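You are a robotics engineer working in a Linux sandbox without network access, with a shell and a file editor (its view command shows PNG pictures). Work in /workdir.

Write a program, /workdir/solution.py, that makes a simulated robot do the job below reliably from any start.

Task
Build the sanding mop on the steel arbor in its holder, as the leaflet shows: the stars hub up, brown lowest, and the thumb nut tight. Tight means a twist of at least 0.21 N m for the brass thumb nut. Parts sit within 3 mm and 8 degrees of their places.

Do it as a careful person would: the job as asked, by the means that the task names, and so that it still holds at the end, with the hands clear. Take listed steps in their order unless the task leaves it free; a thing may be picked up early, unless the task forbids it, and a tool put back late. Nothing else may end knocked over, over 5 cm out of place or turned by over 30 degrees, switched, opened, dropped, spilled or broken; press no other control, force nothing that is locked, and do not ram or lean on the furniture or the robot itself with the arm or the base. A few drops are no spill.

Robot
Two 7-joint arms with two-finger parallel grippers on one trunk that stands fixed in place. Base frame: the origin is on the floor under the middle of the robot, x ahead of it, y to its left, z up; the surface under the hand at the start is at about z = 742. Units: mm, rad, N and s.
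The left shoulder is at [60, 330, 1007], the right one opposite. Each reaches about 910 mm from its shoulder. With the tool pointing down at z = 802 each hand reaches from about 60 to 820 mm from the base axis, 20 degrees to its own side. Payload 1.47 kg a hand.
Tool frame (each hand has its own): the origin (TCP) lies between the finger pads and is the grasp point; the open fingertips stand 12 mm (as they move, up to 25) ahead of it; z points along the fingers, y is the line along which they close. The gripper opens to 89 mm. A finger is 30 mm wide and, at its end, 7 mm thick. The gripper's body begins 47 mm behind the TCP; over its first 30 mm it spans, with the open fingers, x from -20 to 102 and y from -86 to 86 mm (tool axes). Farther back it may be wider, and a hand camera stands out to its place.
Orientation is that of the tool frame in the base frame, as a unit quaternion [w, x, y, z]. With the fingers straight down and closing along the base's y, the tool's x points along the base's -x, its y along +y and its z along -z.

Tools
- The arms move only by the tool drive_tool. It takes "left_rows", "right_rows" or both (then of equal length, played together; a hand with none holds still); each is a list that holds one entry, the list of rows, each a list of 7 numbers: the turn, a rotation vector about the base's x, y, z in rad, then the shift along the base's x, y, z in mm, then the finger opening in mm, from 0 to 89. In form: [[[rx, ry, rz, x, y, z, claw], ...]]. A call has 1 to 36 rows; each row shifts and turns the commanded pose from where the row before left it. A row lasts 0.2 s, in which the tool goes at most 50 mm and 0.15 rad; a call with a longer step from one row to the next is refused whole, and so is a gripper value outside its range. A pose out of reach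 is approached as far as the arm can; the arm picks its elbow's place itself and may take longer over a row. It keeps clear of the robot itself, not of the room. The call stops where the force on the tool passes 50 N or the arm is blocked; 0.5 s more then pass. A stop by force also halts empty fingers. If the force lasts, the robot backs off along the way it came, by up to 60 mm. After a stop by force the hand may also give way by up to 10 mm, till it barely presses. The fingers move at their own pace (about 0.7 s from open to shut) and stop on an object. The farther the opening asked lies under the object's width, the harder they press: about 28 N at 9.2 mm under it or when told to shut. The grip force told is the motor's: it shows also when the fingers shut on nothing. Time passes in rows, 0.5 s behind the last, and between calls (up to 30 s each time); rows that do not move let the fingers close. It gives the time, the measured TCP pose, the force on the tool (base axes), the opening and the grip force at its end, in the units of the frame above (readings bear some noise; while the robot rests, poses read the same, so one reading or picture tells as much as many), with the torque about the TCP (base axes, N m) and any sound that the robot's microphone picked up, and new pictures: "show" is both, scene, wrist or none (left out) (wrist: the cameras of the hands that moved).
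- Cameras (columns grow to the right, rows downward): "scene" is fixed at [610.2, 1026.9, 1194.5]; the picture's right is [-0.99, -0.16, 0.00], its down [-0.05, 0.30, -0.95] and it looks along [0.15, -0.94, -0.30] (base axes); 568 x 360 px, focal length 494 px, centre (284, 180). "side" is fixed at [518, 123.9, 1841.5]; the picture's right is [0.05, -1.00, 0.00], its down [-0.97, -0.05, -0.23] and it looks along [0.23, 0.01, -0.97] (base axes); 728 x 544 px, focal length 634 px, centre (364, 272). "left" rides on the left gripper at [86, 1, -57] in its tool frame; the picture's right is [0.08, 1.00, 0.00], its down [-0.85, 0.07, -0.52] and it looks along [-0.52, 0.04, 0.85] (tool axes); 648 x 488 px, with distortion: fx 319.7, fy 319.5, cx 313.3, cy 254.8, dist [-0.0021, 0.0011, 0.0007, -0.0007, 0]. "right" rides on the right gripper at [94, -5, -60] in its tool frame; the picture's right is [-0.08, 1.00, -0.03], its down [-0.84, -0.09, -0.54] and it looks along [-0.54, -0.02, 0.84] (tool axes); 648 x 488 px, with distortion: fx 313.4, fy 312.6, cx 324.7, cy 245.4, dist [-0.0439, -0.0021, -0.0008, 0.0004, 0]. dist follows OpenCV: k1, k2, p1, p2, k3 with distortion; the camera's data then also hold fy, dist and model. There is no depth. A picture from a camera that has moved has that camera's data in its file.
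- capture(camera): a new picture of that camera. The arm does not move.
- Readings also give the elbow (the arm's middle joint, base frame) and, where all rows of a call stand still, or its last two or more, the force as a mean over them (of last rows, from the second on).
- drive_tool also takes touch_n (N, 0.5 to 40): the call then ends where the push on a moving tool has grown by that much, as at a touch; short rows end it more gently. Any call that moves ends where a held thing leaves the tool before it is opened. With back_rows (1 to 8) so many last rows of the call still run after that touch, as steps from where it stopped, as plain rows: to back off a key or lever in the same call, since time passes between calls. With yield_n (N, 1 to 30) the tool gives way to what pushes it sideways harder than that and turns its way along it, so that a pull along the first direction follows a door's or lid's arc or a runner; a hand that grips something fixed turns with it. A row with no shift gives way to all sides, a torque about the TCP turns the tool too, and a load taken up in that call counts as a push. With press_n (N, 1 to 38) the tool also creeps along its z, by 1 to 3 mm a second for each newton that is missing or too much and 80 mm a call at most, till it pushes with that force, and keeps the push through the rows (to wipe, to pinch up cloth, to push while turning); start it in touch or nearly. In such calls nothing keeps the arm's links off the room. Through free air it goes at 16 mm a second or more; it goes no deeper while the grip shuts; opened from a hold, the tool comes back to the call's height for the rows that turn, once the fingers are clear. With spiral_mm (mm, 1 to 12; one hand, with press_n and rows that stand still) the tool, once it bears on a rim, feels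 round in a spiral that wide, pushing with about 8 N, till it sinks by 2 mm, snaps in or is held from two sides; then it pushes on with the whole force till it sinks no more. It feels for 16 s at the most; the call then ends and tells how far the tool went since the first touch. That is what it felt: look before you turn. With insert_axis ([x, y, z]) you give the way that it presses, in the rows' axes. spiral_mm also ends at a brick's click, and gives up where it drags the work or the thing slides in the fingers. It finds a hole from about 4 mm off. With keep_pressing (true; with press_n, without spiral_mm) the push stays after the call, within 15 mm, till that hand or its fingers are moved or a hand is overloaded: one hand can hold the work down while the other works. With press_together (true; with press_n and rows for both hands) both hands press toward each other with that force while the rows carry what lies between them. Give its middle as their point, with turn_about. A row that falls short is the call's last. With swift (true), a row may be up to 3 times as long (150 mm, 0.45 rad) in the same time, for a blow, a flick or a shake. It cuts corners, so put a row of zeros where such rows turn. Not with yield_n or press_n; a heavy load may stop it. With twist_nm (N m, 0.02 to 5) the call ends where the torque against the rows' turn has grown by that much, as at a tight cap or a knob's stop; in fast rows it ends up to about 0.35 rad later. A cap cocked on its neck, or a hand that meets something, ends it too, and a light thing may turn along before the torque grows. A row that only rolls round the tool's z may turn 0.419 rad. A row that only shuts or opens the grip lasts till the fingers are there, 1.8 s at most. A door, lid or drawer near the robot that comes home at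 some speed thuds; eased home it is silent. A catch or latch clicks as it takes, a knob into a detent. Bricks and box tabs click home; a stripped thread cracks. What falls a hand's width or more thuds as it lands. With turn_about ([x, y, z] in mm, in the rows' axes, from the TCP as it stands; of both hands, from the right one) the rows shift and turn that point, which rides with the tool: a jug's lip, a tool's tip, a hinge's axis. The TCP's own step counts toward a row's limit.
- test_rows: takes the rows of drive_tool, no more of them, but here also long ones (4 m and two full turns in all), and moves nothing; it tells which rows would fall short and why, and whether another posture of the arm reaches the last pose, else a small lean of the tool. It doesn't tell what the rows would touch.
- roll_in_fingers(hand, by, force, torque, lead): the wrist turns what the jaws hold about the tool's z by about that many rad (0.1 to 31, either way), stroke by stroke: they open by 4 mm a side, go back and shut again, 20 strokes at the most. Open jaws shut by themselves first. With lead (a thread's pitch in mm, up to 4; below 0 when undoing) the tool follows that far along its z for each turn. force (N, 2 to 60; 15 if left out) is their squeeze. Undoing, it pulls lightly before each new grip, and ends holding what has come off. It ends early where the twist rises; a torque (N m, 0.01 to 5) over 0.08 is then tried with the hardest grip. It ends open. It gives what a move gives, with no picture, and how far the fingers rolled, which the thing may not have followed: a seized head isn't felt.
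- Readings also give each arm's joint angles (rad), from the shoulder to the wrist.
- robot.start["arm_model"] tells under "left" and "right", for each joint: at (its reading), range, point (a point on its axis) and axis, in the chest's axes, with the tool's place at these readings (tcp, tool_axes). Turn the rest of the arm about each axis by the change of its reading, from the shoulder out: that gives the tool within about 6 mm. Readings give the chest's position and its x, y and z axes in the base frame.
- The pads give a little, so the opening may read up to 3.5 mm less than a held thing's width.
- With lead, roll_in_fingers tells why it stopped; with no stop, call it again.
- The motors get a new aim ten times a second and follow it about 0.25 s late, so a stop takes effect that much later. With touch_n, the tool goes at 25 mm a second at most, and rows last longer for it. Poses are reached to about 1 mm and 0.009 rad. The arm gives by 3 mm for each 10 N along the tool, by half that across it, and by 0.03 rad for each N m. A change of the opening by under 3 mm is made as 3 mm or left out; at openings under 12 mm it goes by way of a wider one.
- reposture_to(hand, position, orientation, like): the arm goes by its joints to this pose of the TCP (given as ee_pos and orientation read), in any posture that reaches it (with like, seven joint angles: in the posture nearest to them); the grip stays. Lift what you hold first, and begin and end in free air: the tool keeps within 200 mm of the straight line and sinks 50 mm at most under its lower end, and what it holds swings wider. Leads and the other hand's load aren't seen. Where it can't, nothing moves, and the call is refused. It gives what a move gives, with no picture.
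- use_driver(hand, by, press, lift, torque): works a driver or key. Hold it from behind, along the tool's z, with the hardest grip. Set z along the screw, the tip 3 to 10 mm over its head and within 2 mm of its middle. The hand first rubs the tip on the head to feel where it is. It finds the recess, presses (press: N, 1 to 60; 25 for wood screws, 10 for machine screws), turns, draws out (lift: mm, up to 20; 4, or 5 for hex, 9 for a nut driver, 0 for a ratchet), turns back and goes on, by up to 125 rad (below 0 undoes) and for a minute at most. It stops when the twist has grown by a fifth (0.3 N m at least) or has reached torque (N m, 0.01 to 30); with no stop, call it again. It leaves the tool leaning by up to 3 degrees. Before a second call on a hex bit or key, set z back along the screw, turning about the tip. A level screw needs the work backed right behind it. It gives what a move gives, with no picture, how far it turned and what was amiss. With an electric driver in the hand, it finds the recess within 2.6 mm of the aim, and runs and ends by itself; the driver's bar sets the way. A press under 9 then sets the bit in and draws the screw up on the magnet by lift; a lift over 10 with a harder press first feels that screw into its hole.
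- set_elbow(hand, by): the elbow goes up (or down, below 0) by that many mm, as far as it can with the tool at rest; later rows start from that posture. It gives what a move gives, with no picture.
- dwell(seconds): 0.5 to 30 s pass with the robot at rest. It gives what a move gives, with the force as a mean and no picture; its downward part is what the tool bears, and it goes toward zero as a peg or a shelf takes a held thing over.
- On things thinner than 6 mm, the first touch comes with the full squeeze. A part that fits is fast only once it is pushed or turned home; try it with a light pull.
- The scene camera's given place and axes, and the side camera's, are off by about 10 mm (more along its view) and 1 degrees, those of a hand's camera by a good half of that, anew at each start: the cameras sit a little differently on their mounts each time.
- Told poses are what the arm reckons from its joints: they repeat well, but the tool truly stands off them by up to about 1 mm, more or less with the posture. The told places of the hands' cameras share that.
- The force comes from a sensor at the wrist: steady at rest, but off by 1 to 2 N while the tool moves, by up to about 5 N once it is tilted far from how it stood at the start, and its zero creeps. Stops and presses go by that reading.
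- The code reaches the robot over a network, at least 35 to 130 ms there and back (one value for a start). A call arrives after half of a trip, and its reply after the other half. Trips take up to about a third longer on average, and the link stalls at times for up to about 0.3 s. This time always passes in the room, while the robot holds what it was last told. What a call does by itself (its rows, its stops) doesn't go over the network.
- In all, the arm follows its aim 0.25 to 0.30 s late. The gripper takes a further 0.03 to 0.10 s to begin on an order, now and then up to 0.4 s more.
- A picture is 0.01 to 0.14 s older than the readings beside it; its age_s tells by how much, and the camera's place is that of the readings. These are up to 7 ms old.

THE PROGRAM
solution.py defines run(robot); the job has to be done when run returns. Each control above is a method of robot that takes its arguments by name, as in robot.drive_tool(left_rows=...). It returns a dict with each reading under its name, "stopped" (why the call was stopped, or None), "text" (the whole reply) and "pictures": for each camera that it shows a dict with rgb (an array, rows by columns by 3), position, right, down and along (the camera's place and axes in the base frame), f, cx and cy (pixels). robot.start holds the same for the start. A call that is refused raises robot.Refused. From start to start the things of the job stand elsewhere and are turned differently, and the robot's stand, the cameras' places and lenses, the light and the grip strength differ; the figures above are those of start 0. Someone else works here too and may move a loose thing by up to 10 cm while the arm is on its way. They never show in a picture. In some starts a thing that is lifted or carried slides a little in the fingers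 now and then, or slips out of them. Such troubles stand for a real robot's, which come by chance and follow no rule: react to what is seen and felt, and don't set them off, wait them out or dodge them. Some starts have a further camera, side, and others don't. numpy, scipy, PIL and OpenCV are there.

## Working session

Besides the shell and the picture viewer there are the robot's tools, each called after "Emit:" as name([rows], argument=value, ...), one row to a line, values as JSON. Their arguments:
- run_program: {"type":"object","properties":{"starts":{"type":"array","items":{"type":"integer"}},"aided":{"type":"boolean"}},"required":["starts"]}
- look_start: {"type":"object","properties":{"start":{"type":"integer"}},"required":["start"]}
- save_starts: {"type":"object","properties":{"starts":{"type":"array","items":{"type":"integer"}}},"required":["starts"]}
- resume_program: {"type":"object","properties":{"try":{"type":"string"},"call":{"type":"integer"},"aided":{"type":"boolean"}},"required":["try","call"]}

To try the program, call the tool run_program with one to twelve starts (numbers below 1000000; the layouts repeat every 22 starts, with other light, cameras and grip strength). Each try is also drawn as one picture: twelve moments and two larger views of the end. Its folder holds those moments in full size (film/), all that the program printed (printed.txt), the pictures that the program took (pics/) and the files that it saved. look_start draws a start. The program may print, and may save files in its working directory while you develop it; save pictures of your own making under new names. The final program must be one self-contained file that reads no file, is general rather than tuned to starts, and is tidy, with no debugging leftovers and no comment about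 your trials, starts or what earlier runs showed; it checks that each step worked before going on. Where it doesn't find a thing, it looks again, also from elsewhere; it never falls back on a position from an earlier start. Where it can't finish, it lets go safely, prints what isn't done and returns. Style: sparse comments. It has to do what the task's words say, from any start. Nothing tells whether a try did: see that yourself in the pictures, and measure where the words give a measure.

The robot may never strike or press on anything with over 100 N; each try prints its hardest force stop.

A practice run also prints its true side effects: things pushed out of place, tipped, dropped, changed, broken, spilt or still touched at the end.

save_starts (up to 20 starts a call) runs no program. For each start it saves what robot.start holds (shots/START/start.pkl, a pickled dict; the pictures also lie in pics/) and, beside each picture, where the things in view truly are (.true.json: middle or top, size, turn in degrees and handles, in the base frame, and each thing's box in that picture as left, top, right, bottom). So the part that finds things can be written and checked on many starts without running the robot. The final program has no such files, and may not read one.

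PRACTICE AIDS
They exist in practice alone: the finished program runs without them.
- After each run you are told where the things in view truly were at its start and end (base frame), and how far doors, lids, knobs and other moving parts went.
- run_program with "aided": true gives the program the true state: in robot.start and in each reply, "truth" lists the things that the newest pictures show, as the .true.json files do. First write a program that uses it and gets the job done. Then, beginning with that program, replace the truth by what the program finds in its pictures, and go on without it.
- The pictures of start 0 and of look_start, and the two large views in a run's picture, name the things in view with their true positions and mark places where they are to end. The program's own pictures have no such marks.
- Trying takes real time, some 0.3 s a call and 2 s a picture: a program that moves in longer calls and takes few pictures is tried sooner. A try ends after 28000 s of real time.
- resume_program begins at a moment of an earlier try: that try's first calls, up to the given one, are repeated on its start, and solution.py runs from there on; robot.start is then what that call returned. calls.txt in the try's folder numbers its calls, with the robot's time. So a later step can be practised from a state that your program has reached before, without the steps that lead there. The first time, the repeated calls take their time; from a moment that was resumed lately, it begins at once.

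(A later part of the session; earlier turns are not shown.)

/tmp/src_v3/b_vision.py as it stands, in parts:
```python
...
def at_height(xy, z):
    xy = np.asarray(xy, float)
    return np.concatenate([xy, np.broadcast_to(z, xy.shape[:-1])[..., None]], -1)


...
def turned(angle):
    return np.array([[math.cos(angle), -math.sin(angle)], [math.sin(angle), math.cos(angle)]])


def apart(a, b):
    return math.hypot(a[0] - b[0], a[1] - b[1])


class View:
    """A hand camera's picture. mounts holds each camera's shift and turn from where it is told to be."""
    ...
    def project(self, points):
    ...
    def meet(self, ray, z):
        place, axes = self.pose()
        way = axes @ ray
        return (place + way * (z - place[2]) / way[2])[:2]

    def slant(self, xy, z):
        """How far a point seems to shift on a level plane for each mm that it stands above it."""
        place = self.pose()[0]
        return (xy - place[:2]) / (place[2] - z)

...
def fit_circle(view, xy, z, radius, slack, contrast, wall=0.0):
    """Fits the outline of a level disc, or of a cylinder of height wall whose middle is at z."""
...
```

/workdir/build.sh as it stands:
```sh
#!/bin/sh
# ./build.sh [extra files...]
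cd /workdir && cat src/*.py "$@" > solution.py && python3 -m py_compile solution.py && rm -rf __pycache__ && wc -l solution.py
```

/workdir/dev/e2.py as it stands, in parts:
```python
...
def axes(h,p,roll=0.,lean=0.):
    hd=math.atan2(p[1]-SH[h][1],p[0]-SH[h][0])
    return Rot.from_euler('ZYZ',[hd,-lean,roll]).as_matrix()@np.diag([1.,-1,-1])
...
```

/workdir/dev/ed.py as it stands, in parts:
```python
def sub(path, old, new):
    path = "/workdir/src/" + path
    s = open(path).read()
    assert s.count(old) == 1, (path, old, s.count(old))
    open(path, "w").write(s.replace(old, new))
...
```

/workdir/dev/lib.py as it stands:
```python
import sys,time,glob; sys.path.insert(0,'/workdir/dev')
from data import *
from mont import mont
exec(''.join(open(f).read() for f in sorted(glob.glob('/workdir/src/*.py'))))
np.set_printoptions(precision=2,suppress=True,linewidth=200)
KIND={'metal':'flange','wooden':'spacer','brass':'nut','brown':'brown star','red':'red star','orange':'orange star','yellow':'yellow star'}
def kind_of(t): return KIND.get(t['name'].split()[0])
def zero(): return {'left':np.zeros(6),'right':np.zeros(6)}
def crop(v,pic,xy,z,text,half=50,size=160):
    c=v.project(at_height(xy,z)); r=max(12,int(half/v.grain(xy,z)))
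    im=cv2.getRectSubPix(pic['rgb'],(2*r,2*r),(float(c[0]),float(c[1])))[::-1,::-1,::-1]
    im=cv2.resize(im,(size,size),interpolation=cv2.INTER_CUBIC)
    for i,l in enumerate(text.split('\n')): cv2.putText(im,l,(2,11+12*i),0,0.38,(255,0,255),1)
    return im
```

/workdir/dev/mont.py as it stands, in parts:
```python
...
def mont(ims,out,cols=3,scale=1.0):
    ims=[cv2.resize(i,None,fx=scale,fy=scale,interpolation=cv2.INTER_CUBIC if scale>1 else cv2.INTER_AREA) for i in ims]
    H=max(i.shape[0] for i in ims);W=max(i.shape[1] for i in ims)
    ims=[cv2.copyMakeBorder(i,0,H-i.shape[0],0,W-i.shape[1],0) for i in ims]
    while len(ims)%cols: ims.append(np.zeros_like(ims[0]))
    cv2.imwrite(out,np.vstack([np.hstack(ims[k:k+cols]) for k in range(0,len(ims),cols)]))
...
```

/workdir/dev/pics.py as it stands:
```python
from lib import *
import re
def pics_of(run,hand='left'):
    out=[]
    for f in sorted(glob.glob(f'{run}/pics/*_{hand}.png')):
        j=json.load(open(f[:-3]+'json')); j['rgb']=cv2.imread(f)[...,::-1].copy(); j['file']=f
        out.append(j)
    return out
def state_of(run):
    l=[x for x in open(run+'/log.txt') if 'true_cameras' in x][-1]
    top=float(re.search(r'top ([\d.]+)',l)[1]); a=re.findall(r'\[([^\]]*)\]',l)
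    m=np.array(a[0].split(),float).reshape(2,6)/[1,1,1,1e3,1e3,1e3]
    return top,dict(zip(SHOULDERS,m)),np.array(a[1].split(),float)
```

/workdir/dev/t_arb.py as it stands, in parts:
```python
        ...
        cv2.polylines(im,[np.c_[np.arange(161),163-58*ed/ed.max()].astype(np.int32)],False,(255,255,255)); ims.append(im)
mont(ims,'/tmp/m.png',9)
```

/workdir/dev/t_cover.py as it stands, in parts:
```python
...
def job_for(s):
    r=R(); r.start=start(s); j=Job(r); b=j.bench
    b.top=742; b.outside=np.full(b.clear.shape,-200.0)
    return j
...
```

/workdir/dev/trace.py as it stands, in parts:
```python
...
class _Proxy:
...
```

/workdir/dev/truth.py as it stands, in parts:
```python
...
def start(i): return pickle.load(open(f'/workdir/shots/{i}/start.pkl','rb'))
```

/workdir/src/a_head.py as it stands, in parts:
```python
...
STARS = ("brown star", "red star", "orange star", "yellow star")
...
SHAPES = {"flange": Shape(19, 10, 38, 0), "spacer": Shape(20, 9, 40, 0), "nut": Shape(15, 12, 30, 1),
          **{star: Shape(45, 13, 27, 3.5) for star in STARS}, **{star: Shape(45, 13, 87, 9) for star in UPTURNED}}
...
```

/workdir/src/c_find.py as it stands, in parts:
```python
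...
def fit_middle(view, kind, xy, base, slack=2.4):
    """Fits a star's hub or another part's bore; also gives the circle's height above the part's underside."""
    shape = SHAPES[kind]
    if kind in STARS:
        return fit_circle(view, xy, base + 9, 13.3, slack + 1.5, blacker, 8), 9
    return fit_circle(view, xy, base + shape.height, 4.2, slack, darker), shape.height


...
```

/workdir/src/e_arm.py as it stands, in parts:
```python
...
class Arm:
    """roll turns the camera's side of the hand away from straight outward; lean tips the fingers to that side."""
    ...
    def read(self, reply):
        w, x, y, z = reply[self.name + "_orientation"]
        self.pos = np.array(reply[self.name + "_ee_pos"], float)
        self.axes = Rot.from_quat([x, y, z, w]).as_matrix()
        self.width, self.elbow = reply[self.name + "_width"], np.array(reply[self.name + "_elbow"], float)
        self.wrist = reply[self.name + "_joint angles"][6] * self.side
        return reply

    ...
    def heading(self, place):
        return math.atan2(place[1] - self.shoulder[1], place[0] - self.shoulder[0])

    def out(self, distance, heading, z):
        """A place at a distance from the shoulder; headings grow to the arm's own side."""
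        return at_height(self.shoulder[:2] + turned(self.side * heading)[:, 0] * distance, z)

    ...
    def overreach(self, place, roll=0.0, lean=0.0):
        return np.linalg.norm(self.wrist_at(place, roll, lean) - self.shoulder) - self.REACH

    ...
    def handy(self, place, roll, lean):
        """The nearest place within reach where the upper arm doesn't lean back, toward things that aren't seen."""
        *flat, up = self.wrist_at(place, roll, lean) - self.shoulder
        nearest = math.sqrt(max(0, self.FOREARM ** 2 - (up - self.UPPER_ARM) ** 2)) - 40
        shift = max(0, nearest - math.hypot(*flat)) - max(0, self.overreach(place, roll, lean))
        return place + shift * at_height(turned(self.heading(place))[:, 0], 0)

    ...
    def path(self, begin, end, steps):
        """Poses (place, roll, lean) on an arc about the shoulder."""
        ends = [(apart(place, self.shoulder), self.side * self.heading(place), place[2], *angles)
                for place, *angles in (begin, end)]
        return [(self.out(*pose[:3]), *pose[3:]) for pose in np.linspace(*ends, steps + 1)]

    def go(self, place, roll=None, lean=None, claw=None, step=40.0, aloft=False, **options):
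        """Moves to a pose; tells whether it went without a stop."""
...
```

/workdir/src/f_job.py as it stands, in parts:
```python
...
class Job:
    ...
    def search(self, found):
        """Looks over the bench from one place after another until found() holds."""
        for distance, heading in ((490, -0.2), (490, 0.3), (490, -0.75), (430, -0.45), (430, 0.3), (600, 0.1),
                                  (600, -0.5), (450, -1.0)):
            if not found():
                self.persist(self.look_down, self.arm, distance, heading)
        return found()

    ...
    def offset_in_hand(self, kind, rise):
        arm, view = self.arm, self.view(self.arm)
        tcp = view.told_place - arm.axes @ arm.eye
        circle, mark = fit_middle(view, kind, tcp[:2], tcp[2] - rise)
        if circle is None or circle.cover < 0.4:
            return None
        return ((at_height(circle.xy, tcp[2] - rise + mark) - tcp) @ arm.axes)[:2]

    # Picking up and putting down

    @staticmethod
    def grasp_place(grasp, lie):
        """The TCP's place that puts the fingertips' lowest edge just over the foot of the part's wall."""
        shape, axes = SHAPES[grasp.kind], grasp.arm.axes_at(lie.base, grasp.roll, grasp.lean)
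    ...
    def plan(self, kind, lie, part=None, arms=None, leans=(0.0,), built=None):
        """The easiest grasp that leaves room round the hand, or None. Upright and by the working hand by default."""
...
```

```bash
cd /workdir; grep -n -e 'DROP' -e '!!' -e fallen -e turn_over -e '> seize' -e offset_in runs/025_start8/log.txt | cut -c1-170 | sed -n '/DROP 6/,/DROP 7/p'; echo; grep -v -e '  T ' -e capture -e '= note' -e true_cam runs/025_start3/log.txt | tail -42 | cut -c1-260
```

```text
718: DROP 6 spacer row 6.5/2.3 [([-68.0, 69.0, 4.0], 180), ([0.0, 1.0, 70.0], 0), ([0.0, 1.0, 92.0], 180)]
723: !! fit Again dropped
746:   > seize G(left r2.16 l0.00 room12.3) Lie([511.4 362.3 742.9] [0. 0. 1.]) 2 (wall 428)
751:   = offset_in_hand spacer 26.46 -> [-0.21 -0.11] 
758:  = offset_in_hand spacer 26.46 -> [1.   0.29] 
759:  !! thread Again the spacer slid in the fingers
784:   > seize G(left r0.24 l0.00 room17.5) Lie([430.7 337.6 742.9] [0. 0. 1.]) 2 (wall 448)
788:   = offset_in_hand spacer 25.74 -> [1.05 0.17] 
795:  = offset_in_hand spacer 25.74 -> [1.04 0.13] 
807:  !! thread Again the spacer didn't go over the arbor's tip
820:   !! put_down Again the spacer slipped out of the fingers
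845:   > seize G(left r0.24 l0.00 room16.4) Lie([430.2 336.3 742.9] [0. 0. 1.]) 2 (wall 565)
849:   = offset_in_hand spacer 25.94 -> [0.71 0.3 ] 
856:  = offset_in_hand spacer 25.94 -> None 
857:  !! thread Again the spacer slid in the fingers
882:   > seize G(left r0.24 l0.00 room16.6) Lie([431.4 337.3 742.8] [0. 0. 1.]) 2 (wall 584)
887:   = offset_in_hand spacer 26.01 -> [0.61 0.08] 
894:  = offset_in_hand spacer 26.01 -> [-0.57  0.39] 
895:  !! thread Again the spacer slid in the fingers
919:   > seize G(left r0.00 l0.00 room32.3) Lie([535.4 443.  742.8] [0. 0. 1.]) 2 (wall 602)
924:   = offset_in_hand spacer 25.78 -> [-0.78  0.28] 
931:  = offset_in_hand spacer 25.78 -> [0.77 0.28] 
932:  !! thread Again the spacer slid in the fingers
956:   > seize G(left r0.00 l0.00 room32.4) Lie([534.4 443.4 742.8] [0. 0. 1.]) 2 (wall 620)
961:   = offset_in_hand spacer 25.87 -> [-0.44  0.1 ] 
969:  = offset_in_hand spacer 25.87 -> [-0.43  0.41] 
992:   > seize G(left r0.00 l0.00 room40.1) Lie([540.1 145.5 742.9] [0. 0. 1.]) 2 (wall 643)
996:   = offset_in_hand yellow star 30.35 -> [0.9  0.16] 
1007: DROP 7 yellow star row 6.7/4.3 [([-2.0, -9.0, 159.0], 37)]

 #478 l 822.0 d [  0.    0.  173.2] c 17  -> [627.3, 137.2, 946.1] F [0.4, -0.4, 0.1] w 26.5 23.5 j7 0.1 ex 232 el 15 
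 #479 l 824.2 d [-48.3 144.3  -0.3] c 17  -> [579.5, 280.9, 945.3] F [0.3, -0.8, -0.3] w 26.5 23.6 j7 0.0 ex 167 el 4 
 #480 l 826.0 d [0. 0. 0.] c 39  -> [579.5, 280.9, 945.2] F [0.0, -0.8, 0.0] w 38.4 0.1 j7 0.0 ex 167 el 4 
 #481 r 828.5 d [0 0 0] c 0 {'seconds': 2} -> [432.6, -424.5, 1099.9] F [-0.2, -0.2, 0.0] w 88.8 0.0 j7 -2.1 ex 13 el -42 
 DROP 7 yellow star row 2.7/0.9 [([0.0, 1.0, 126.0], 0)]
 > sees_on_arbor yellow star 119 (wall 641)
  #485 l 829.6 d [-1.8 -1.7  0.1] c 51  -> [577.2, 279.4, 945.1] F [0.4, -0.6, 0.3] w 51.7 0.0 j7 0.0 ex 165 el 4 
 = sees_on_arbor -> True 
 > sees_on_arbor yellow star 119 (wall 642)
 = sees_on_arbor -> True 
> fit 8 (wall 642)
 > take flange (wall 642)
  > pick <flange [798.99 105.59] n53> G(left r0.96 l0.95 room5.0) (wall 642)
   #488 l 832.4 d [ 211.7 -181.5    0.1] c 52  -> [788.4, 97.7, 944.1] F [0.9, -1.2, -0.2] w 51.7 0.0 j7 1.6 ex 271 el -80 
   #490 l 838.8 d [   0.3    0.1 -132.5] c 52 {'touch_n': 6} -> [788.8, 98.8, 812.9] F [1.2, -0.8, 0.2] w 51.7 0.0 j7 1.8 ex 290 el -89 
   > seize G(left r0.96 l0.95 room5.0) Lie([799.2 105.5 742.5] [0. 0. 1.]) 2 (wall 647)
    #492 l 841.5 d [  0.3  -0.5 -42. ] c 52 {'touch_n': 5} -> [789.2, 96.9, 784.5] F [1.2, -0.9, 0.2] w 51.7 0.0 j7 1.8 ex 294 el -90 stopped in row 9 (left hand): the force on the tool changed by as much as was asked; the commanded pose now lies on the row's 
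    !! seize Again the fingers met something over the flange
> fit 8 (wall 649)
 > take flange (wall 649)
  > retrieve flange [799.18 105.53] (wall 649)
   #493 l 843.5 d [  0.   0. 161.] c 52  -> [788.8, 97.5, 944.8] F [1.1, -0.8, -0.3] w 51.2 0.2 j7 1.6 ex 269 el -81 
   #494 l 844.4 d [0 0 0] c 0 {'hand': 'left', 'by': 250} -> [789.0, 97.5, 945.3] F [1.0, -0.9, 0.2] w 51.7 0.1 j7 1.6 ex 269 el -81 
   #495 l 845.3 d [0 0 0] c 0 {'hand': 'left', 'by': 250} -> [788.8, 97.4, 945.7] F [0.9, -1.1, 0.1] w 51.7 0.1 j7 1.6 ex 269 el -81 
   #496 l 847.1 d [-118.4  111.2   97.3] c 89  -> [725.4, 163.1, 998.1] F [0.7, -0.4, 0.1] w 88.8 0.0 j7 1.6 ex 313 el -60 
   #497 l 847.9 d [ 23.8 -24.7 -19.8] c 89  -> [725.9, 163.0, 997.5] F [0.4, -1.0, 0.2] w 88.8 0.0 j7 1.6 ex 315 el -58 
   !! retrieve Again the left arm was held up on its way
> fit 8 (wall 651)
 > take flange (wall 651)
  > retrieve flange [799.18 105.53] (wall 651)
   #498 l 848.7 d [-55.3  45.3  45. ] c 89  -> [718.7, 167.1, 1002.1] F [1.0, -1.0, 0.3] w 88.8 0.0 j7 1.6 ex 319 el -54 
   #499 l 849.5 d [ 7.2 -4.1 -4.6] c 89  -> [719.0, 167.0, 1001.0] F [0.5, -0.7, 0.4] w 88.8 0.0 j7 1.6 ex 319 el -54 
   !! retrieve Again the left arm was held up on its way
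> fit 8 (wall 652)
 > take flange (wall 652)
  > retrieve flange [799.18 105.53] (wall 652)
   #500 l 850.5 d [-48.4  41.3  41.5] c 89  -> [710.8, 172.8, 1005.8] F [0.7, -0.7, 0.6] w 88.8 0.0 j7 1.7 ex 306 el -59 
   #501 l 851.3 d [ 8.2 -5.8 -4.8] c 89  -> [712.3, 171.5, 1003.5] F [0.8, -0.4, 0.2] w 88.8 0.1 j7 1.7 ex 313 el -56 
   !! retrieve Stuck the left arm was held up on its way
> finish (wall 653)
 #502 l 854.4 d [-279.3  253.8   96.5] c 89  -> [432.8, 425.3, 1099.9] F [0.5, -0.9, 0.5] w 88.8 0.1 j7 1.8 ex 14 el 46 
END (wall 654)
```

```bash
cd /workdir; sed -n 780,825p runs/025_start8/log.txt | grep -v -e '= note' -e true_cam | cut -c1-330; grep -h offset_in runs/025_start8/log.txt | grep spacer | awk '{$1=$1};1' | cut -c1-70 | head -14
```

```text
   #354 l 563.5 d [   0.    -0.3 -133.2] c 54  -> [430.9, 337.3, 812.7] F [-0.1, -0.4, 0.2] w 54.1 0.1 j7 0.2 ex 102 el -5 
   #355 capture left
   > seize G(left r0.24 l0.00 room17.5) Lie([430.7 337.6 742.9] [0. 0. 1.]) 2 (wall 448)
    #356 l 566.2 d [  0.1   0.3 -44.2] c 54 {'touch_n': 5} -> [430.3, 337.9, 768.6] F [0.1, -0.3, 0.3] w 54.1 0.1 j7 0.3 ex 140 el 11 
    #357 l 567.3 d [0. 0. 0.] c 30  -> [430.4, 337.8, 768.6] F [0.2, -0.5, 0.0] w 38.4 22.7 j7 0.3 ex 140 el 11 
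    #358 capture left
   = offset_in_hand spacer 25.74 -> [1.05 0.17] 
 > thread 6 (wall 451)
  #359 l 569.6 d [  0.    0.  177.2] c 30  -> [430.5, 337.4, 946.6] F [-0.1, -0.1, -0.2] w 38.4 23.1 j7 0.1 ex 23 el -36 
    T wooden spacer [430.0, 337.0, 925.0] tilt 179 [921.0, 930.0]
  #360 l 571.9 d [149.3 -44.2  -0.3] c 30  -> [579.1, 293.2, 946.4] F [-0.7, -0.2, 0.3] w 38.4 22.4 j7 0.1 ex 167 el 21 
    T wooden spacer [579.0, 293.0, 925.0] tilt 180 [920.0, 930.0]
   #361 capture left
  = offset_in_hand spacer 25.74 -> [1.04 0.13] 
  #362 l 573.3 d [ -0.7   0.1 -15.5] c 30 {'touch_n': 4} -> [578.4, 294.1, 930.2] F [-0.2, -0.6, 0.6] w 38.4 22.1 j7 0.1 ex 171 el 23 
    T wooden spacer [578.0, 294.0, 909.0] tilt 180 [904.0, 913.0]
  #363 l 575.0 d [  0.2  -0.2 -16.8] c 30 {'touch_n': 3} -> [578.7, 293.9, 925.5] F [0.0, 0.3, 0.8] w 38.4 22.1 j7 0.1 ex 172 el 24 stopped in row 6 (left hand): the force on the tool changed by as much as was asked; the commanded pose now lies on the row's line, as far along as the tool got
    T wooden spacer [578.0, 294.0, 904.0] tilt 180 [900.0, 909.0]
  #364 l 592.2 d [0. 0. 0.] c 30 {'press_n': 8, 'spiral_mm': 4} -> [580.4, 293.8, 925.5] F [-0.5, -0.2, 9.1] w 38.4 21.9 j7 0.1 ex 172 el 23 
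    T metal flange [580.0, 293.0, 791.0] tilt 179 [786.0, 796.0]
    T brown sanding star [580.0, 293.0, 802.0] tilt 1 [795.0, 810.0]
    T wooden spacer [580.0, 294.0, 904.0] tilt 179 [899.0, 909.0]
    T red sanding star [581.0, 294.0, 824.0] tilt 1 [817.0, 831.0]
    T orange sanding star [581.0, 293.0, 846.0] tilt 1 [839.0, 853.0]
    T wooden spacer [581.0, 294.0, 835.0] tilt 179 [830.0, 840.0]
  !! thread Again the spacer didn't go over the arbor's tip
> fit 6 (wall 545)
 > take spacer (wall 545)
  > put_down (wall 545)
   #365 l 593.2 d [ 0.   0.  20.4] c 30  -> [578.9, 293.3, 939.9] F [0.5, -0.2, 0.1] w 38.4 22.2 j7 0.1 ex 169 el 22 
     T metal flange [580.0, 293.0, 791.0] tilt 180 [786.0, 796.0]
     T wooden spacer [578.0, 293.0, 919.0] tilt 180 [914.0, 923.0]
   #366 l 595.5 d [-149.1   45.1    6. ] c 30  -> [430.7, 337.8, 946.0] F [0.0, 0.0, 0.0] w 38.4 22.3 j7 0.1 ex 22 el -33 
     T wooden spacer [430.0, 338.0, 925.0] tilt 180 [920.0, 929.0]
   #367 capture left
   #368 l 598.0 d [  -0.3    0.2 -149.3] c 30  -> [430.5, 337.3, 797.1] F [0.1, -0.3, 0.2] w 29.9 0.1 j7 0.2 ex 114 el 1 stopped in row 7 (left hand): the held thing left the tool; the commanded pose is now the measured one
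     T wooden spacer [429.0, 336.0, 747.0] tilt 180 [743.0, 752.0]
   !! put_down Again the spacer slipped out of the fingers
> fit 6 (wall 552)
 > take spacer (wall 552)
  > retrieve spacer [430.5 337.3] (wall 552)
   #369 l 600.6 d [  0.    0.  148.8] c 30  -> [430.3, 338.2, 944.9] F [-0.3, -0.3, 0.3] w 29.9 0.1 j7 0.1 ex 22 el -30 
   #370 l 604.1 d [-27.9  73.3  97.4] c 89  -> [402.5, 411.3, 1043.5] F [-0.1, -0.1, 0.4] w 88.4 0.0 j7 2.0 ex 30 el -74 
= offset_in_hand spacer 25.50 -> [0.05 0.06]
= offset_in_hand spacer 25.88 -> [-0.22 0.2 ]
= offset_in_hand spacer 25.88 -> [-0.29 0.25]
= offset_in_hand spacer 26.03 -> [-0.5 0.28]
= offset_in_hand spacer 26.41 -> [-1.07 -0.01]
= offset_in_hand spacer 26.41 -> [-0.89 0.39]
= offset_in_hand spacer 26.38 -> [0.38 0.11]
= offset_in_hand spacer 26.46 -> [-0.21 -0.11]
= offset_in_hand spacer 26.46 -> [1. 0.29]
= offset_in_hand spacer 25.74 -> [1.05 0.17]
= offset_in_hand spacer 25.74 -> [1.04 0.13]
= offset_in_hand spacer 25.94 -> [0.71 0.3 ]
= offset_in_hand spacer 25.94 -> None
= offset_in_hand spacer 26.01 -> [0.61 0.08]
```

```bash
cd /workdir; ls runs/025_start8/pics | sed -n '1,3p'; grep -n -B1 'offset_in_hand spacer' runs/025_start8/log.txt | grep capture | awk '{print $2}' | tr '\n' ' '; cat dev/mont.py; cat dev/t_hold.py | head -30
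```

```text
000_left.json
000_left.png
000_right.json
#114 #167 #170 #232 #255 #317 #341 #344 #358 #361 #384 #387 #401 #404 #418 #421 #435 import sys,cv2,numpy as np
def mont(ims,out,cols=3,scale=1.0):
    ims=[cv2.resize(i,None,fx=scale,fy=scale,interpolation=cv2.INTER_CUBIC if scale>1 else cv2.INTER_AREA) for i in ims]
    H=max(i.shape[0] for i in ims);W=max(i.shape[1] for i in ims)
    ims=[cv2.copyMakeBorder(i,0,H-i.shape[0],0,W-i.shape[1],0) for i in ims]
    while len(ims)%cols: ims.append(np.zeros_like(ims[0]))
    cv2.imwrite(out,np.vstack([np.hstack(ims[k:k+cols]) for k in range(0,len(ims),cols)]))
if __name__=='__main__':
    out,cols,scale=sys.argv[1],int(sys.argv[2]),float(sys.argv[3])
    ims=[]
    for f in sys.argv[4:]:
        im=cv2.imread(f)
        if 'left' in f or 'right' in f: im=im[::-1,::-1].copy()
        cv2.putText(im,f.split('/')[-1][:-4],(3,15),0,0.5,(255,0,255),1)
        ims.append(im)
    mont(ims,out,cols,scale)
from lib import *
import lib
R={}
def iw(view,block,base):
    top = tones(view.sample(at_height(block.xy + grid(0, 32, 4) @ turned(block.yaw).T, base + HOLDER_TOP)))
    t=min(tr,key=lambda t:apart(t['centre'],block.xy)); k=t['name'].split()[0] if apart(t['centre'],block.xy)<45 else 'other'
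    R.setdefault(k,[]).append([block.contrast,*np.median(np.nan_to_num(top - view.bench), (0, 1))]); return True
lib.is_wooden=iw; n=0
for name,p,T,tr in allviews(cams=('left',)):
    if ('survey' in name or 'shot' in name) and any('arbor' in t['name'] for t in tr):
        find_holder(View(p,'left',zero()),742); n+=1
print(n)
for k in R: print(k,len(R[k])); print(np.percentile(R[k],[0,5,50,95,100],axis=0).T)
```

```bash
cd /workdir/dev; cat > t_bore.py <<'E'
from pics import *
run='../runs/025_start8'
top,m,arb=state_of(run)
ims=[]
for p in pics_of(run):
    n=int(p['file'].split('/')[-1][:3])
    if n not in (114,167,170,232,255,341,344,358,361,384,387,401,404,418,421): continue
    v=View(p,'left',m)
    # tcp: from camera pose
    st=json.load(open(run+'/pics/000_left.json'))
    if 0: print(p.keys())
    ax=v.told_axes
    c=v.project(at_height(v.meet(np.array([0.04,0.45,1.0]),v.told_place[2]-75),v.told_place[2]-75))
    im=p['rgb'][::-1,::-1,::-1][10:190,230:440].copy()
    im=cv2.resize(im,None,fx=1.5,fy=1.5,interpolation=cv2.INTER_CUBIC)
    cv2.putText(im,str(n),(3,15),0,0.5,(255,0,255),1); ims.append(im)
mont(ims,'/tmp/m.png',5)
E
python3 t_bore.py
```

```text
(no output)
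```

View /tmp/m.png

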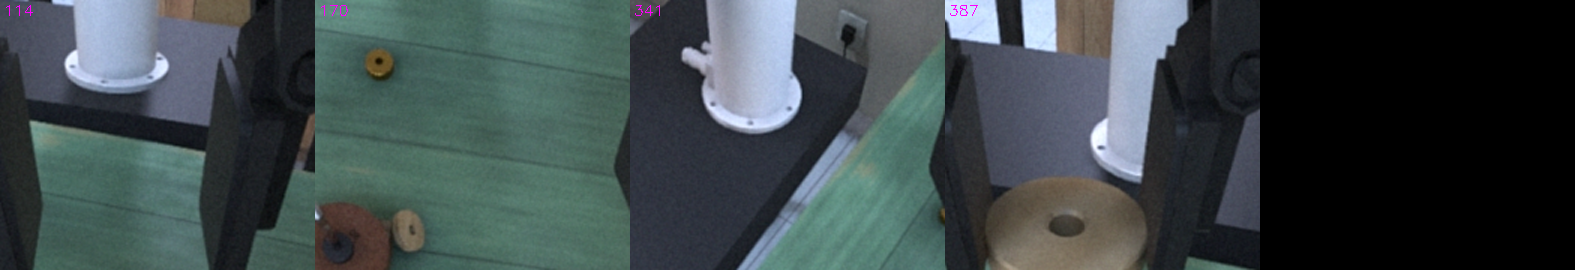

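```bash
cd /workdir/dev; cat > t_bore.py <<'E'
from pics import *
def held(run,kinds=('spacer',)):
    L=open(run+'/log.txt').read().split('\n'); files=sorted(glob.glob(f'{run}/pics/*_left.png'),key=lambda f:int(f.split('/')[-1].split('_')[0]))[1:]
    k=-1; out=[]; last=None
    for i,l in enumerate(L):
        if 'capture left' in l: k+=1; n=l.split()[0]
        m=re.search(r'#\d+ l .*-> (\[[^\]]*\])',l)
        if m: last=eval(m[1])
        m=re.search(r'offset_in_hand (.*) ([\d.]+) -> (.*)',l)
        if m and m[1] in kinds and k<len(files):
            f=files[k]; j=json.load(open(f[:-3]+'json')); j['rgb']=cv2.imread(f)[...,::-1].copy(); j['file']=f
            out.append((n,m[1],float(m[2]),m[3].strip(),np.array(last),j))
    return out
if __name__=='__main__':
  run='../runs/025_start8'
  top,m,arb=state_of(run); ims=[]
  for n,kind,rise,res,tcp,p in held(run)[3:18]:
    v=View(p,'left',m)
    z=tcp[2]-rise+9
    im,pl=v.plan(tcp[:2],z,10,0.08)
    im=np.clip(np.nan_to_num(im)*1.3,0,255).astype(np.uint8)[...,::-1].copy()
    c,_=fit_middle(v,kind,tcp[:2],tcp[2]-rise)
    if c:
        q=(c.xy-tcp[:2]+10)/0.08; cv2.circle(im,(int(q[1]),int(q[0])),int(c.radius/0.08),(0,255,0),1); res+=' r%.1f c%.2f'%(c.radius,c.cover)
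    cv2.putText(im,n+res,(3,15),0,0.42,(255,0,255),1); ims.append(im)
  mont(ims,'/tmp/m.png',5)
E
python3 t_bore.py
```

```text
(no output)
```

View /tmp/m.png

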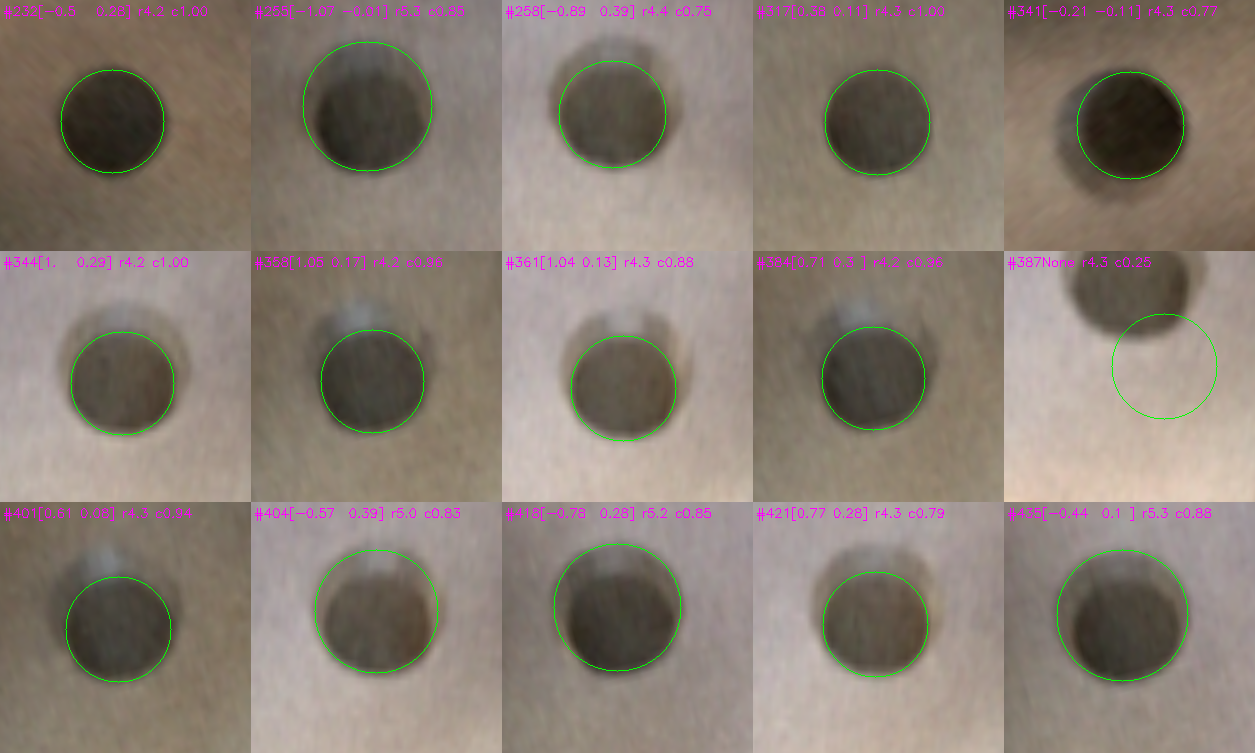

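```bash
cd /workdir; ls runs/025_start3; sed -n '494,500p' runs/025_start3/calls.txt | cut -c1-400; grep -n '#49[3-9]' runs/025_start3/log.txt | cut -c150-420
```

```text
calls.txt
film
film.png
log.txt
pics
printed.txt
solution.py
494 844.4 s set_elbow
495 845.3 s set_elbow
496 847.1 s drive_tool
497 847.9 s drive_tool
498 848.7 s drive_tool
499 849.5 s drive_tool
500 850.5 s drive_tool
```

```bash
cd /workdir/dev; cat > t_bore2.py <<'E'
from t_bore import *
import pickle
rows=[]
for run in sorted(glob.glob('../runs/*_start*')):
    try:
        L=open(run+'/log.txt').read()
        if '  T ' not in L or 'offset_in_hand' not in L or int(run.split('/')[-1][:3])<16: continue
        top,m,arb=state_of(run)
        H=held(run,('spacer','flange','nut'))
    except Exception as e: print(run,repr(e)); continue
    lines=L.split('\n')
    for n,kind,rise,res,tcp,p in H:
        i=next(k for k,l in enumerate(lines) if l.strip().startswith(n+' '))
        tr=None
        for l in lines[:i+2][::-1]:
            mm=re.search(r' T (.*) (\[.*?\]) tilt (\d+)',l)
            if mm and kind in mm[1]:
                c=np.array(eval(mm[2]))
                if apart(c,tcp)<9 and abs(c[2]-(tcp[2]-rise+5))<6: tr=(c,int(mm[3])); break
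        if tr is None: continue
        rows.append((run,n,kind,rise,tcp,p['file'],m,tr))
pickle.dump(rows,open('/tmp/held.pkl','wb'))
import collections
print(collections.Counter((r[2],r[-1][1]>90) for r in rows))
E
python3 t_bore2.py
```

```text
../runs/003_start2 FileNotFoundError(2, 'No such file or directory')
../runs/005_start2 FileNotFoundError(2, 'No such file or directory')
../runs/006_start3 FileNotFoundError(2, 'No such file or directory')
../runs/007_start13 FileNotFoundError(2, 'No such file or directory')
../runs/007_start16 FileNotFoundError(2, 'No such file or directory')
../runs/007_start28 FileNotFoundError(2, 'No such file or directory')
../runs/007_start29 FileNotFoundError(2, 'No such file or directory')
../runs/007_start5 FileNotFoundError(2, 'No such file or directory')
../runs/007_start9 FileNotFoundError(2, 'No such file or directory')
../runs/011_start12 FileNotFoundError(2, 'No such file or directory')
../runs/013_start1 FileNotFoundError(2, 'No such file or directory')
../runs/013_start17 FileNotFoundError(2, 'No such file or directory')
../runs/016_start1013 FileNotFoundError(2, 'No such file or directory')
../runs/017_start1013 FileNotFoundError(2, 'No such file or directory')
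../runs/018_start1013 FileNotFoundError(2, 'No such file or directory')
../runs/019_start1013 FileNotFoundError(2, 'No such file or directory')
../runs/021_start2017 FileNotFoundError(2, 'No such file or directory')
Counter({('flange', False): 34, ('spacer', False): 33, ('spacer', True): 26, ('nut', False): 5, ('nut', True): 4, ('flange', True): 3})
```

```bash
cd /workdir/dev; cat > t_bore3.py <<'E'
from t_bore import *
import pickle
rows=pickle.load(open('/tmp/held.pkl','rb'))
def load(f):
    j=json.load(open(f[:-3]+'json')); j['rgb']=cv2.imread(f)[...,::-1].copy(); return j
if __name__=='__main__':
  ims=[]
  sel=[r for r in rows if r[2]!='spacer' and r[-1][1]>90]+[r for r in rows if r[2]=='nut' and r[-1][1]<90][:2]+[r for r in rows if r[2]=='flange' and r[-1][1]<90][::12]
  for run,n,kind,rise,tcp,f,m,tr in sel:
    v=View(load(f),'left',m); z=tcp[2]-rise+SHAPES[kind].height
    im,pl=v.plan(tcp[:2],z,34,0.27)
    im=np.clip(np.nan_to_num(im)*1.2,0,255).astype(np.uint8)[...,::-1].copy()
    cv2.putText(im,f'{run[8:]}{n} {kind} {tr[1]}',(3,15),0,0.42,(255,0,255),1); ims.append(im)
  mont(ims,'/tmp/m.png',6)
E
python3 t_bore3.py
```

```text
(no output)
```

View /tmp/m.png

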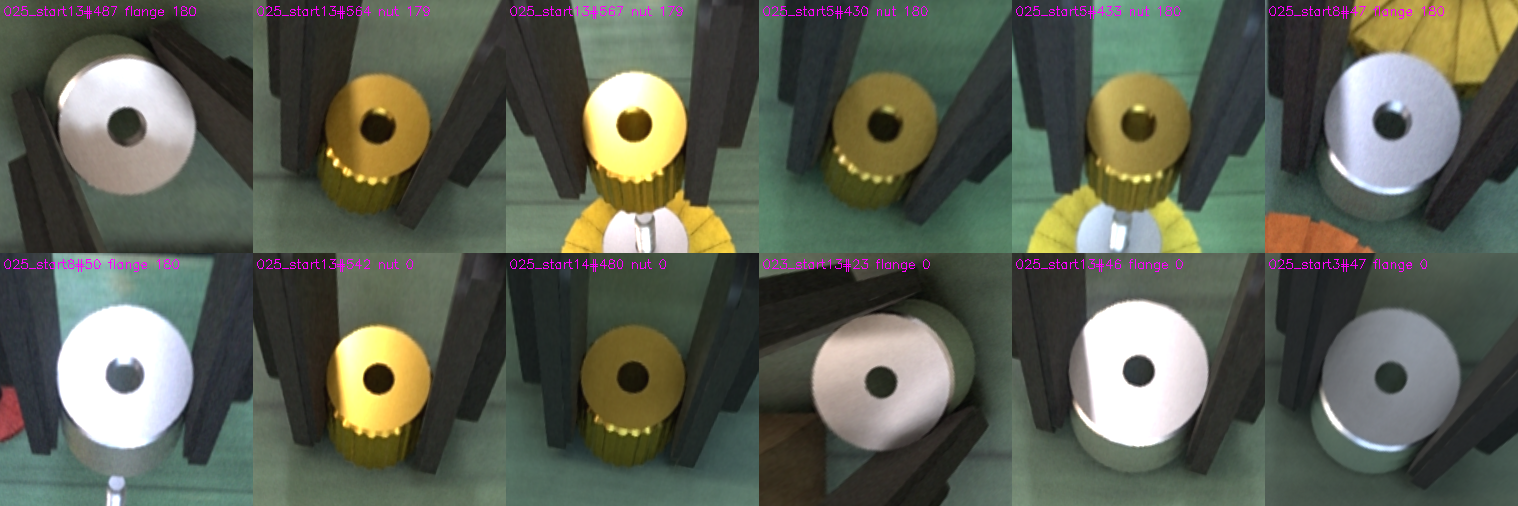

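```bash
cd /workdir/dev; cat > t_bore4.py <<'E'
from t_bore3 import *
import collections
R=collections.defaultdict(list)
for run,n,kind,rise,tcp,f,m,tr in rows:
    v=View(load(f),'left',m); z=tcp[2]-rise+SHAPES[kind].height
    b,_=fit_middle(v,kind,tcp[:2],tcp[2]-rise)
    if b is None or b.cover<0.4: print('none',run,n); continue
    u=-v.slant(b.xy,z); u/=np.linalg.norm(u)
    rim=fit_circle(v,b.xy,z,SHAPES[kind].radius-0.5,2.5,different)
    mouth=fit_circle(v,b.xy-(5.3-b.radius)*u,z,5.3,0.75,different)
    R[kind,tr[1]>90].append([b.radius,b.cover,*([(rim.xy-b.xy)@u-(b.radius-4.25),rim.radius,rim.cover] if rim else [np.nan]*3),*([mouth.radius,mouth.cover] if mouth else [0,0])])
for k in sorted(R): print(k,len(R[k]),'nan',np.isnan(R[k]).any(1).sum()); print(np.nanpercentile(R[k],[0,10,50,90,100],axis=0).T)
E
python3 t_bore4.py
```

```text
none ../runs/025_start8 #387
('flange', False) 34 nan 0
[[ 4.14  4.2   4.22  4.35  4.45]
 [ 1.    1.    1.    1.    1.  ]
 [-0.25 -0.1   0.21  0.7   0.83]
 [18.1  18.29 18.73 19.16 19.45]
 [ 0.69  0.74  0.79  0.85  0.92]
 [ 0.    0.    0.    0.    0.  ]
 [ 0.    0.    0.    0.    0.  ]]
('flange', True) 3 nan 0
[[ 4.23  4.43  5.2   5.23  5.24]
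 [ 0.69  0.72  0.85  0.97  1.  ]
 [-1.06 -1.03 -0.89 -0.61 -0.55]
 [18.36 18.36 18.4  18.79 18.89]
 [ 0.81  0.82  0.83  0.9   0.92]
 [ 5.27  5.28  5.29  5.3   5.3 ]
 [ 0.85  0.86  0.9   0.98  1.  ]]
('nut', False) 5 nan 0
[[ 4.2   4.2   4.2   4.2   4.21]
 [ 1.    1.    1.    1.    1.  ]
 [-0.03 -0.    0.05  0.06  0.06]
 [14.   14.   14.   14.07 14.11]
 [ 0.73  0.76  0.83  0.86  0.88]
 [ 0.    0.    0.    0.    0.  ]
 [ 0.    0.    0.    0.    0.  ]]
('nut', True) 4 nan 0
[[ 4.27  4.32  4.46  4.65  4.73]
 [ 0.88  0.89  0.93  0.98  1.  ]
 [-0.68 -0.67 -0.61 -0.55 -0.54]
 [14.   14.01 14.05 14.08 14.09]
 [ 0.79  0.79  0.79  0.81  0.81]
 [ 0.    0.    2.34  4.76  4.8 ]
 [ 0.    0.    0.17  0.38  0.4 ]]
('spacer', False) 33 nan 0
[[ 4.19  4.2   4.3   4.44  4.45]
 [ 0.9   1.    1.    1.    1.  ]
 [-0.02  0.49  0.67  0.81  0.84]
 [19.25 19.65 19.94 20.25 20.42]
 [ 0.75  0.79  0.88  0.93  1.  ]
 [ 0.    0.    0.    0.    5.27]
 [ 0.    0.    0.    0.    0.35]]
('spacer', True) 25 nan 0
[[ 4.22  4.23  4.29  5.11  5.29]
 [ 0.75  0.78  0.92  1.    1.  ]
 [-0.6  -0.56 -0.45 -0.23 -0.2 ]
 [19.72 19.79 19.96 20.1  20.13]
 [ 0.75  0.77  0.85  0.91  0.98]
 [ 5.19  5.23  5.29  5.32  5.4 ]
 [ 0.67  0.74  0.83  0.94  0.98]]
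```

```bash
cd /workdir; for f in runs/0[12]*/log.txt; do grep -e '^ *#' $f | grep -B1 spiral_mm | grep -v '^--' | sed -E "s/ d \[.*-> / /; s/ w .*//" | paste - - | sed "s|^|${f:5:14}|"; done | cut -c1-190 | tail -20; grep -c '> thread' runs/0[12]*/log.txt | awk -F: '{s+=$2} END{print s}'
```

```text
014_start13/lo  #228 l 347.7 [571.0, 299.5, 926.9] F [-0.2, 0.4, -0.2]	  #229 l 368.9 [569.8, 298.4, 856.4] F [2.5, 0.8, 6.6]
025_start13/lo  #569 l 922.6 [572.5, 299.0, 930.9] F [-0.1, -0.4, -0.3]	  #570 l 925.0 [573.2, 299.0, 922.1] F [-1.1, -1.0, -3.5]
025_start5/log  #269 l 415.2 [575.1, 260.0, 920.2] F [-0.1, 0.4, 0.5]	  #270 l 435.2 [572.0, 259.1, 871.3] F [1.9, 0.6, 7.7]
025_start8/log  #363 l 575.0 [578.7, 293.9, 925.5] F [0.0, 0.3, 0.8]	  #364 l 592.2 [580.4, 293.8, 925.5] F [-0.5, -0.2, 9.1]
597
```

```bash
cd /workdir/dev; python3 - <<'E'
from ed import *
sub('f_job.py','''            return None
        return ((at_height(circle.xy, tcp[2] - rise + mark) - tcp) @ arm.axes)[:2]
''','''            return None
        z = tcp[2] - rise + mark
        if kind not in STARS:
            # Upside down, a part shows its countersink, which has only its near edge in common with the dark bore.
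            mouth = fit_circle(view, circle.xy - (5.3 - circle.radius) * arm.axes[:2, 0], z, 5.3, 0.75, different)
            circle = mouth if mouth and mouth.cover > 0.55 else circle
        return ((at_height(circle.xy, z) - tcp) @ arm.axes)[:2]
''')
E
cat ed.py; cat flip.py | head -30
```

```text
def sub(path, old, new):
    path = "/workdir/src/" + path
    s = open(path).read()
    assert s.count(old) == 1, (path, old, s.count(old))
    open(path, "w").write(s.replace(old, new))
def between(path, first, after, new):
    path = "/workdir/src/" + path
    s = open(path).read()
    a = s.index(first); b = s.index(after, a)
    open(path, "w").write(s[:a] + new + s[b:])


def run(robot):
    p = _Proxy(robot)
    p.start = dict(robot.start, pictures={**robot.capture(camera="left")["pictures"], **robot.capture(camera="right")["pictures"]})
    a = Arm(p, "left"); top = 739.3; xy = np.array([617.2, 322.7])
    roll, lean = -1.7, -0.25
    axes = a.axes_at(xy, roll, lean); back = at_height(axes[:2, 0] / math.cos(lean), 0)
    place = at_height(xy, top + 9) + 16 * back - axes @ [-15, 0, 12.5]
    a.go(place + [0, 0, 220], roll, lean, claw=89, aloft=True)
    a.go(place + [0, 0, 30], step=20)
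    a.go(place, step=4, touch_n=4)
    p.capture(camera="left")
    a.go(place - 10 * back, step=3, touch_n=4)
    a.jaws(77)
    p.capture(camera="left")
    a.go(place + 20 * back + [0, 0, 20], step=8)
    a.go(place + 20 * back + [0, 0, 220], step=20)
    p.capture(camera="left")
    spot = np.array([510, 60.0])
    a.go(at_height(spot, top + 240), 1.57, lean)
    a.go(at_height(spot, top + 240), 1.57, 1.53)
    p.capture(camera="scene")
    a.go(at_height(spot, top + 100), step=20)
    a.go(at_height(spot, top + 60), step=3, touch_n=3)
    p.capture(camera="scene"); p.capture(camera="left")
    a.jaws(89)
    a.go(at_height(spot, top + 200), step=15)
    p.capture(camera="scene"); p.capture(camera="left")
```

```bash
cd /workdir; cat > dev/stall.py <<'E'


def run(robot):
    p = _Proxy(robot)
    p.start = dict(robot.start, pictures={**robot.capture(camera="left")["pictures"], **robot.capture(camera="right")["pictures"]})
    a = Arm(p, "left")
    print(a.roll, a.lean, robot.start["left_joint angles"])
    drive = a.drive
    def d(rows, **o):
        print(len(rows), np.sum(rows, 0), robot.test_rows(left_rows=[np.array(rows).tolist()])["text"][:500])
        r = drive(rows, **o)
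        print(a.pos, a.roll, a.lean, robot.dwell(seconds=0.5)["left_joint angles"])
        return r
    a.drive = d
    xy = np.array([799.18, 105.53]); roll, lean = 2, 0.27
    aside = 300 * math.sin(lean) * turned(a.heading(xy) + roll)[:, 0]
    place = a.handy(at_height(xy + aside, 1042.5), roll, lean)
    print(place, a.overreach(place, roll, lean))
    a.go(place, roll, lean, claw=89)
E
./build.sh dev/trace.py dev/stall.py
```

```text
1298 solution.py
```

Emit:
resume_program(try="025_start3", call=495)

```text
start 3: the program ran to its end; ended at 849 s after 5 calls; force stops 0; side effects: none; picture: runs/026_start3/film.png
truly, at the start (base frame, mm): metal flange middle [564.0, 27.0, 748.0], turned 162.0 degrees; brown sanding star middle [500.0, 525.0, 750.0], turned -25.0 degrees; wooden spacer middle [419.0, 319.0, 748.0], turned -101.0 degrees; red sanding star middle [661.0, 623.0, 750.0], turned 138.0 degrees; wooden spacer middle [616.0, 469.0, 748.0], turned 77.0 degrees; orange sanding star middle [447.0, 87.0, 750.0], turned -82.0 degrees; wooden spacer middle [649.0, 387.0, 748.0], turned -75.0 degrees; yellow sanding star middle [627.0, 138.0, 750.0], turned 28.0 degrees; metal flange middle [425.0, 431.0, 748.0], turned 137.0 degrees; brass thumb nut middle [472.0, 213.0, 749.0], turned -29.0 degrees; steel arbor middle [578.0, 280.0, 824.0], turned -91.0 degrees
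truly, at the end (base frame, mm): metal flange middle [578.0, 280.0, 791.0], turned -167.0 degrees; brown sanding star middle [578.0, 280.0, 803.0], turned 9.0 degrees; wooden spacer middle [578.0, 280.0, 813.0], turned -111.0 degrees; red sanding star middle [578.0, 280.0, 824.0], turned 101.0 degrees; wooden spacer middle [578.0, 280.0, 835.0], turned 118.0 degrees; orange sanding star middle [578.0, 280.0, 846.0], turned -62.0 degrees; wooden spacer middle [578.0, 280.0, 857.0], turned 60.0 degrees; yellow sanding star middle [578.0, 280.0, 868.0], turned 34.0 degrees; metal flange middle [799.0, 107.0, 748.0], turned 90.0 degrees; brass thumb nut middle [472.0, 213.0, 749.0], turned -29.0 degrees; steel arbor middle [578.0, 280.0, 824.0], turned -90.0 degrees; sanding mop leaflet middle [865.0, 346.0, 876.0], turned -88.0 degrees
0.9597258554102482 0.9482134850641769 [0.698, 0.881, -0.349, 1.133, -0.787, 0.892, 1.607]
[ 670.6   208.32 1042.5 ] 10.841239530224016
10 [  -0.6     0.22    1.15 -118.3   110.92   97.    890.  ] left hand would fall short: row 6 (row 6: the arm is stretched; short by 7.0 mm and 0.052 rad; another posture of the arm reaches the last pose)
[723.6 163.8 999.3] 1.5405328232664448 0.5710107724555054 [0.557, 1.063, -0.464, 0.468, -0.171, 1.676, 1.595]
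```

```bash
cd /workdir/dev; sed -n 1,25p t_cover.py; python3 - <<'E'
from t_cover import *
j=job_for(12); a=j.arm
for p in a.path((np.array([788.8,97.4,945.7]),.96,.95),(np.array([670.6,208.3,1042.5]),2,.27),10): print(p[0],round(a.overreach(*p),1))
E
```

```text
from lib import *
class R: pass
def job_for(s):
    r=R(); r.start=start(s); j=Job(r); b=j.bench
    b.top=742; b.outside=np.full(b.clear.shape,-200.0)
    return j
if __name__=='__main__':
  j=job_for(12); b=j.bench
  for arbor in ([560,250],[700,250]):
    b.arbor=np.array(arbor,float); b.holder=Block(b.arbor,0.2,1)
    rows={}
    for kind,built in (('flange',0),('spacer',2),('spacer',6),('nut',9),('yellow star',7)):
        b.built=built; t=time.time()
        for dx in np.arange(130,-131,-20):
            line=''
            for dy in np.arange(130,-131,-20):
                xy=b.arbor+[dx,dy]
                q=np.abs(np.array([dx,dy])@turned(0.2))-40
                if np.linalg.norm(np.maximum(q,0))<SHAPES[kind].radius: line+=' '; continue
                xy=b.flat_at(xy); g=j.plan(kind,xy) or j.plan(kind,xy,None,[j.arm,j.helper],LEANS)
                line+='X' if not g else 'R' if g.arm is j.helper else '.' if not g.lean else '-' if g.lean<0 else str(int(g.lean*10))
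            rows.setdefault(dx,[]).append(line)
    print(arbor)
    for dx in rows: print(' | '.join(rows[dx]))
[788.8  97.4 945.7] -30.6
[777.75 109.77 955.38] -20.5
[766.52 121.86 965.06] -9.9
[755.1  133.67 974.74] 0.2
[743.51 145.2  984.42] 9.1
[731.76 156.44 994.1 ] 16.1
[ 719.83  167.4  1003.78] 20.9
[ 707.75  178.06 1013.46] 22.9
[ 695.52  188.44 1023.14] 22.0
[ 683.13  198.52 1032.82] 18.0
[ 670.6  208.3 1042.5] 10.8
```

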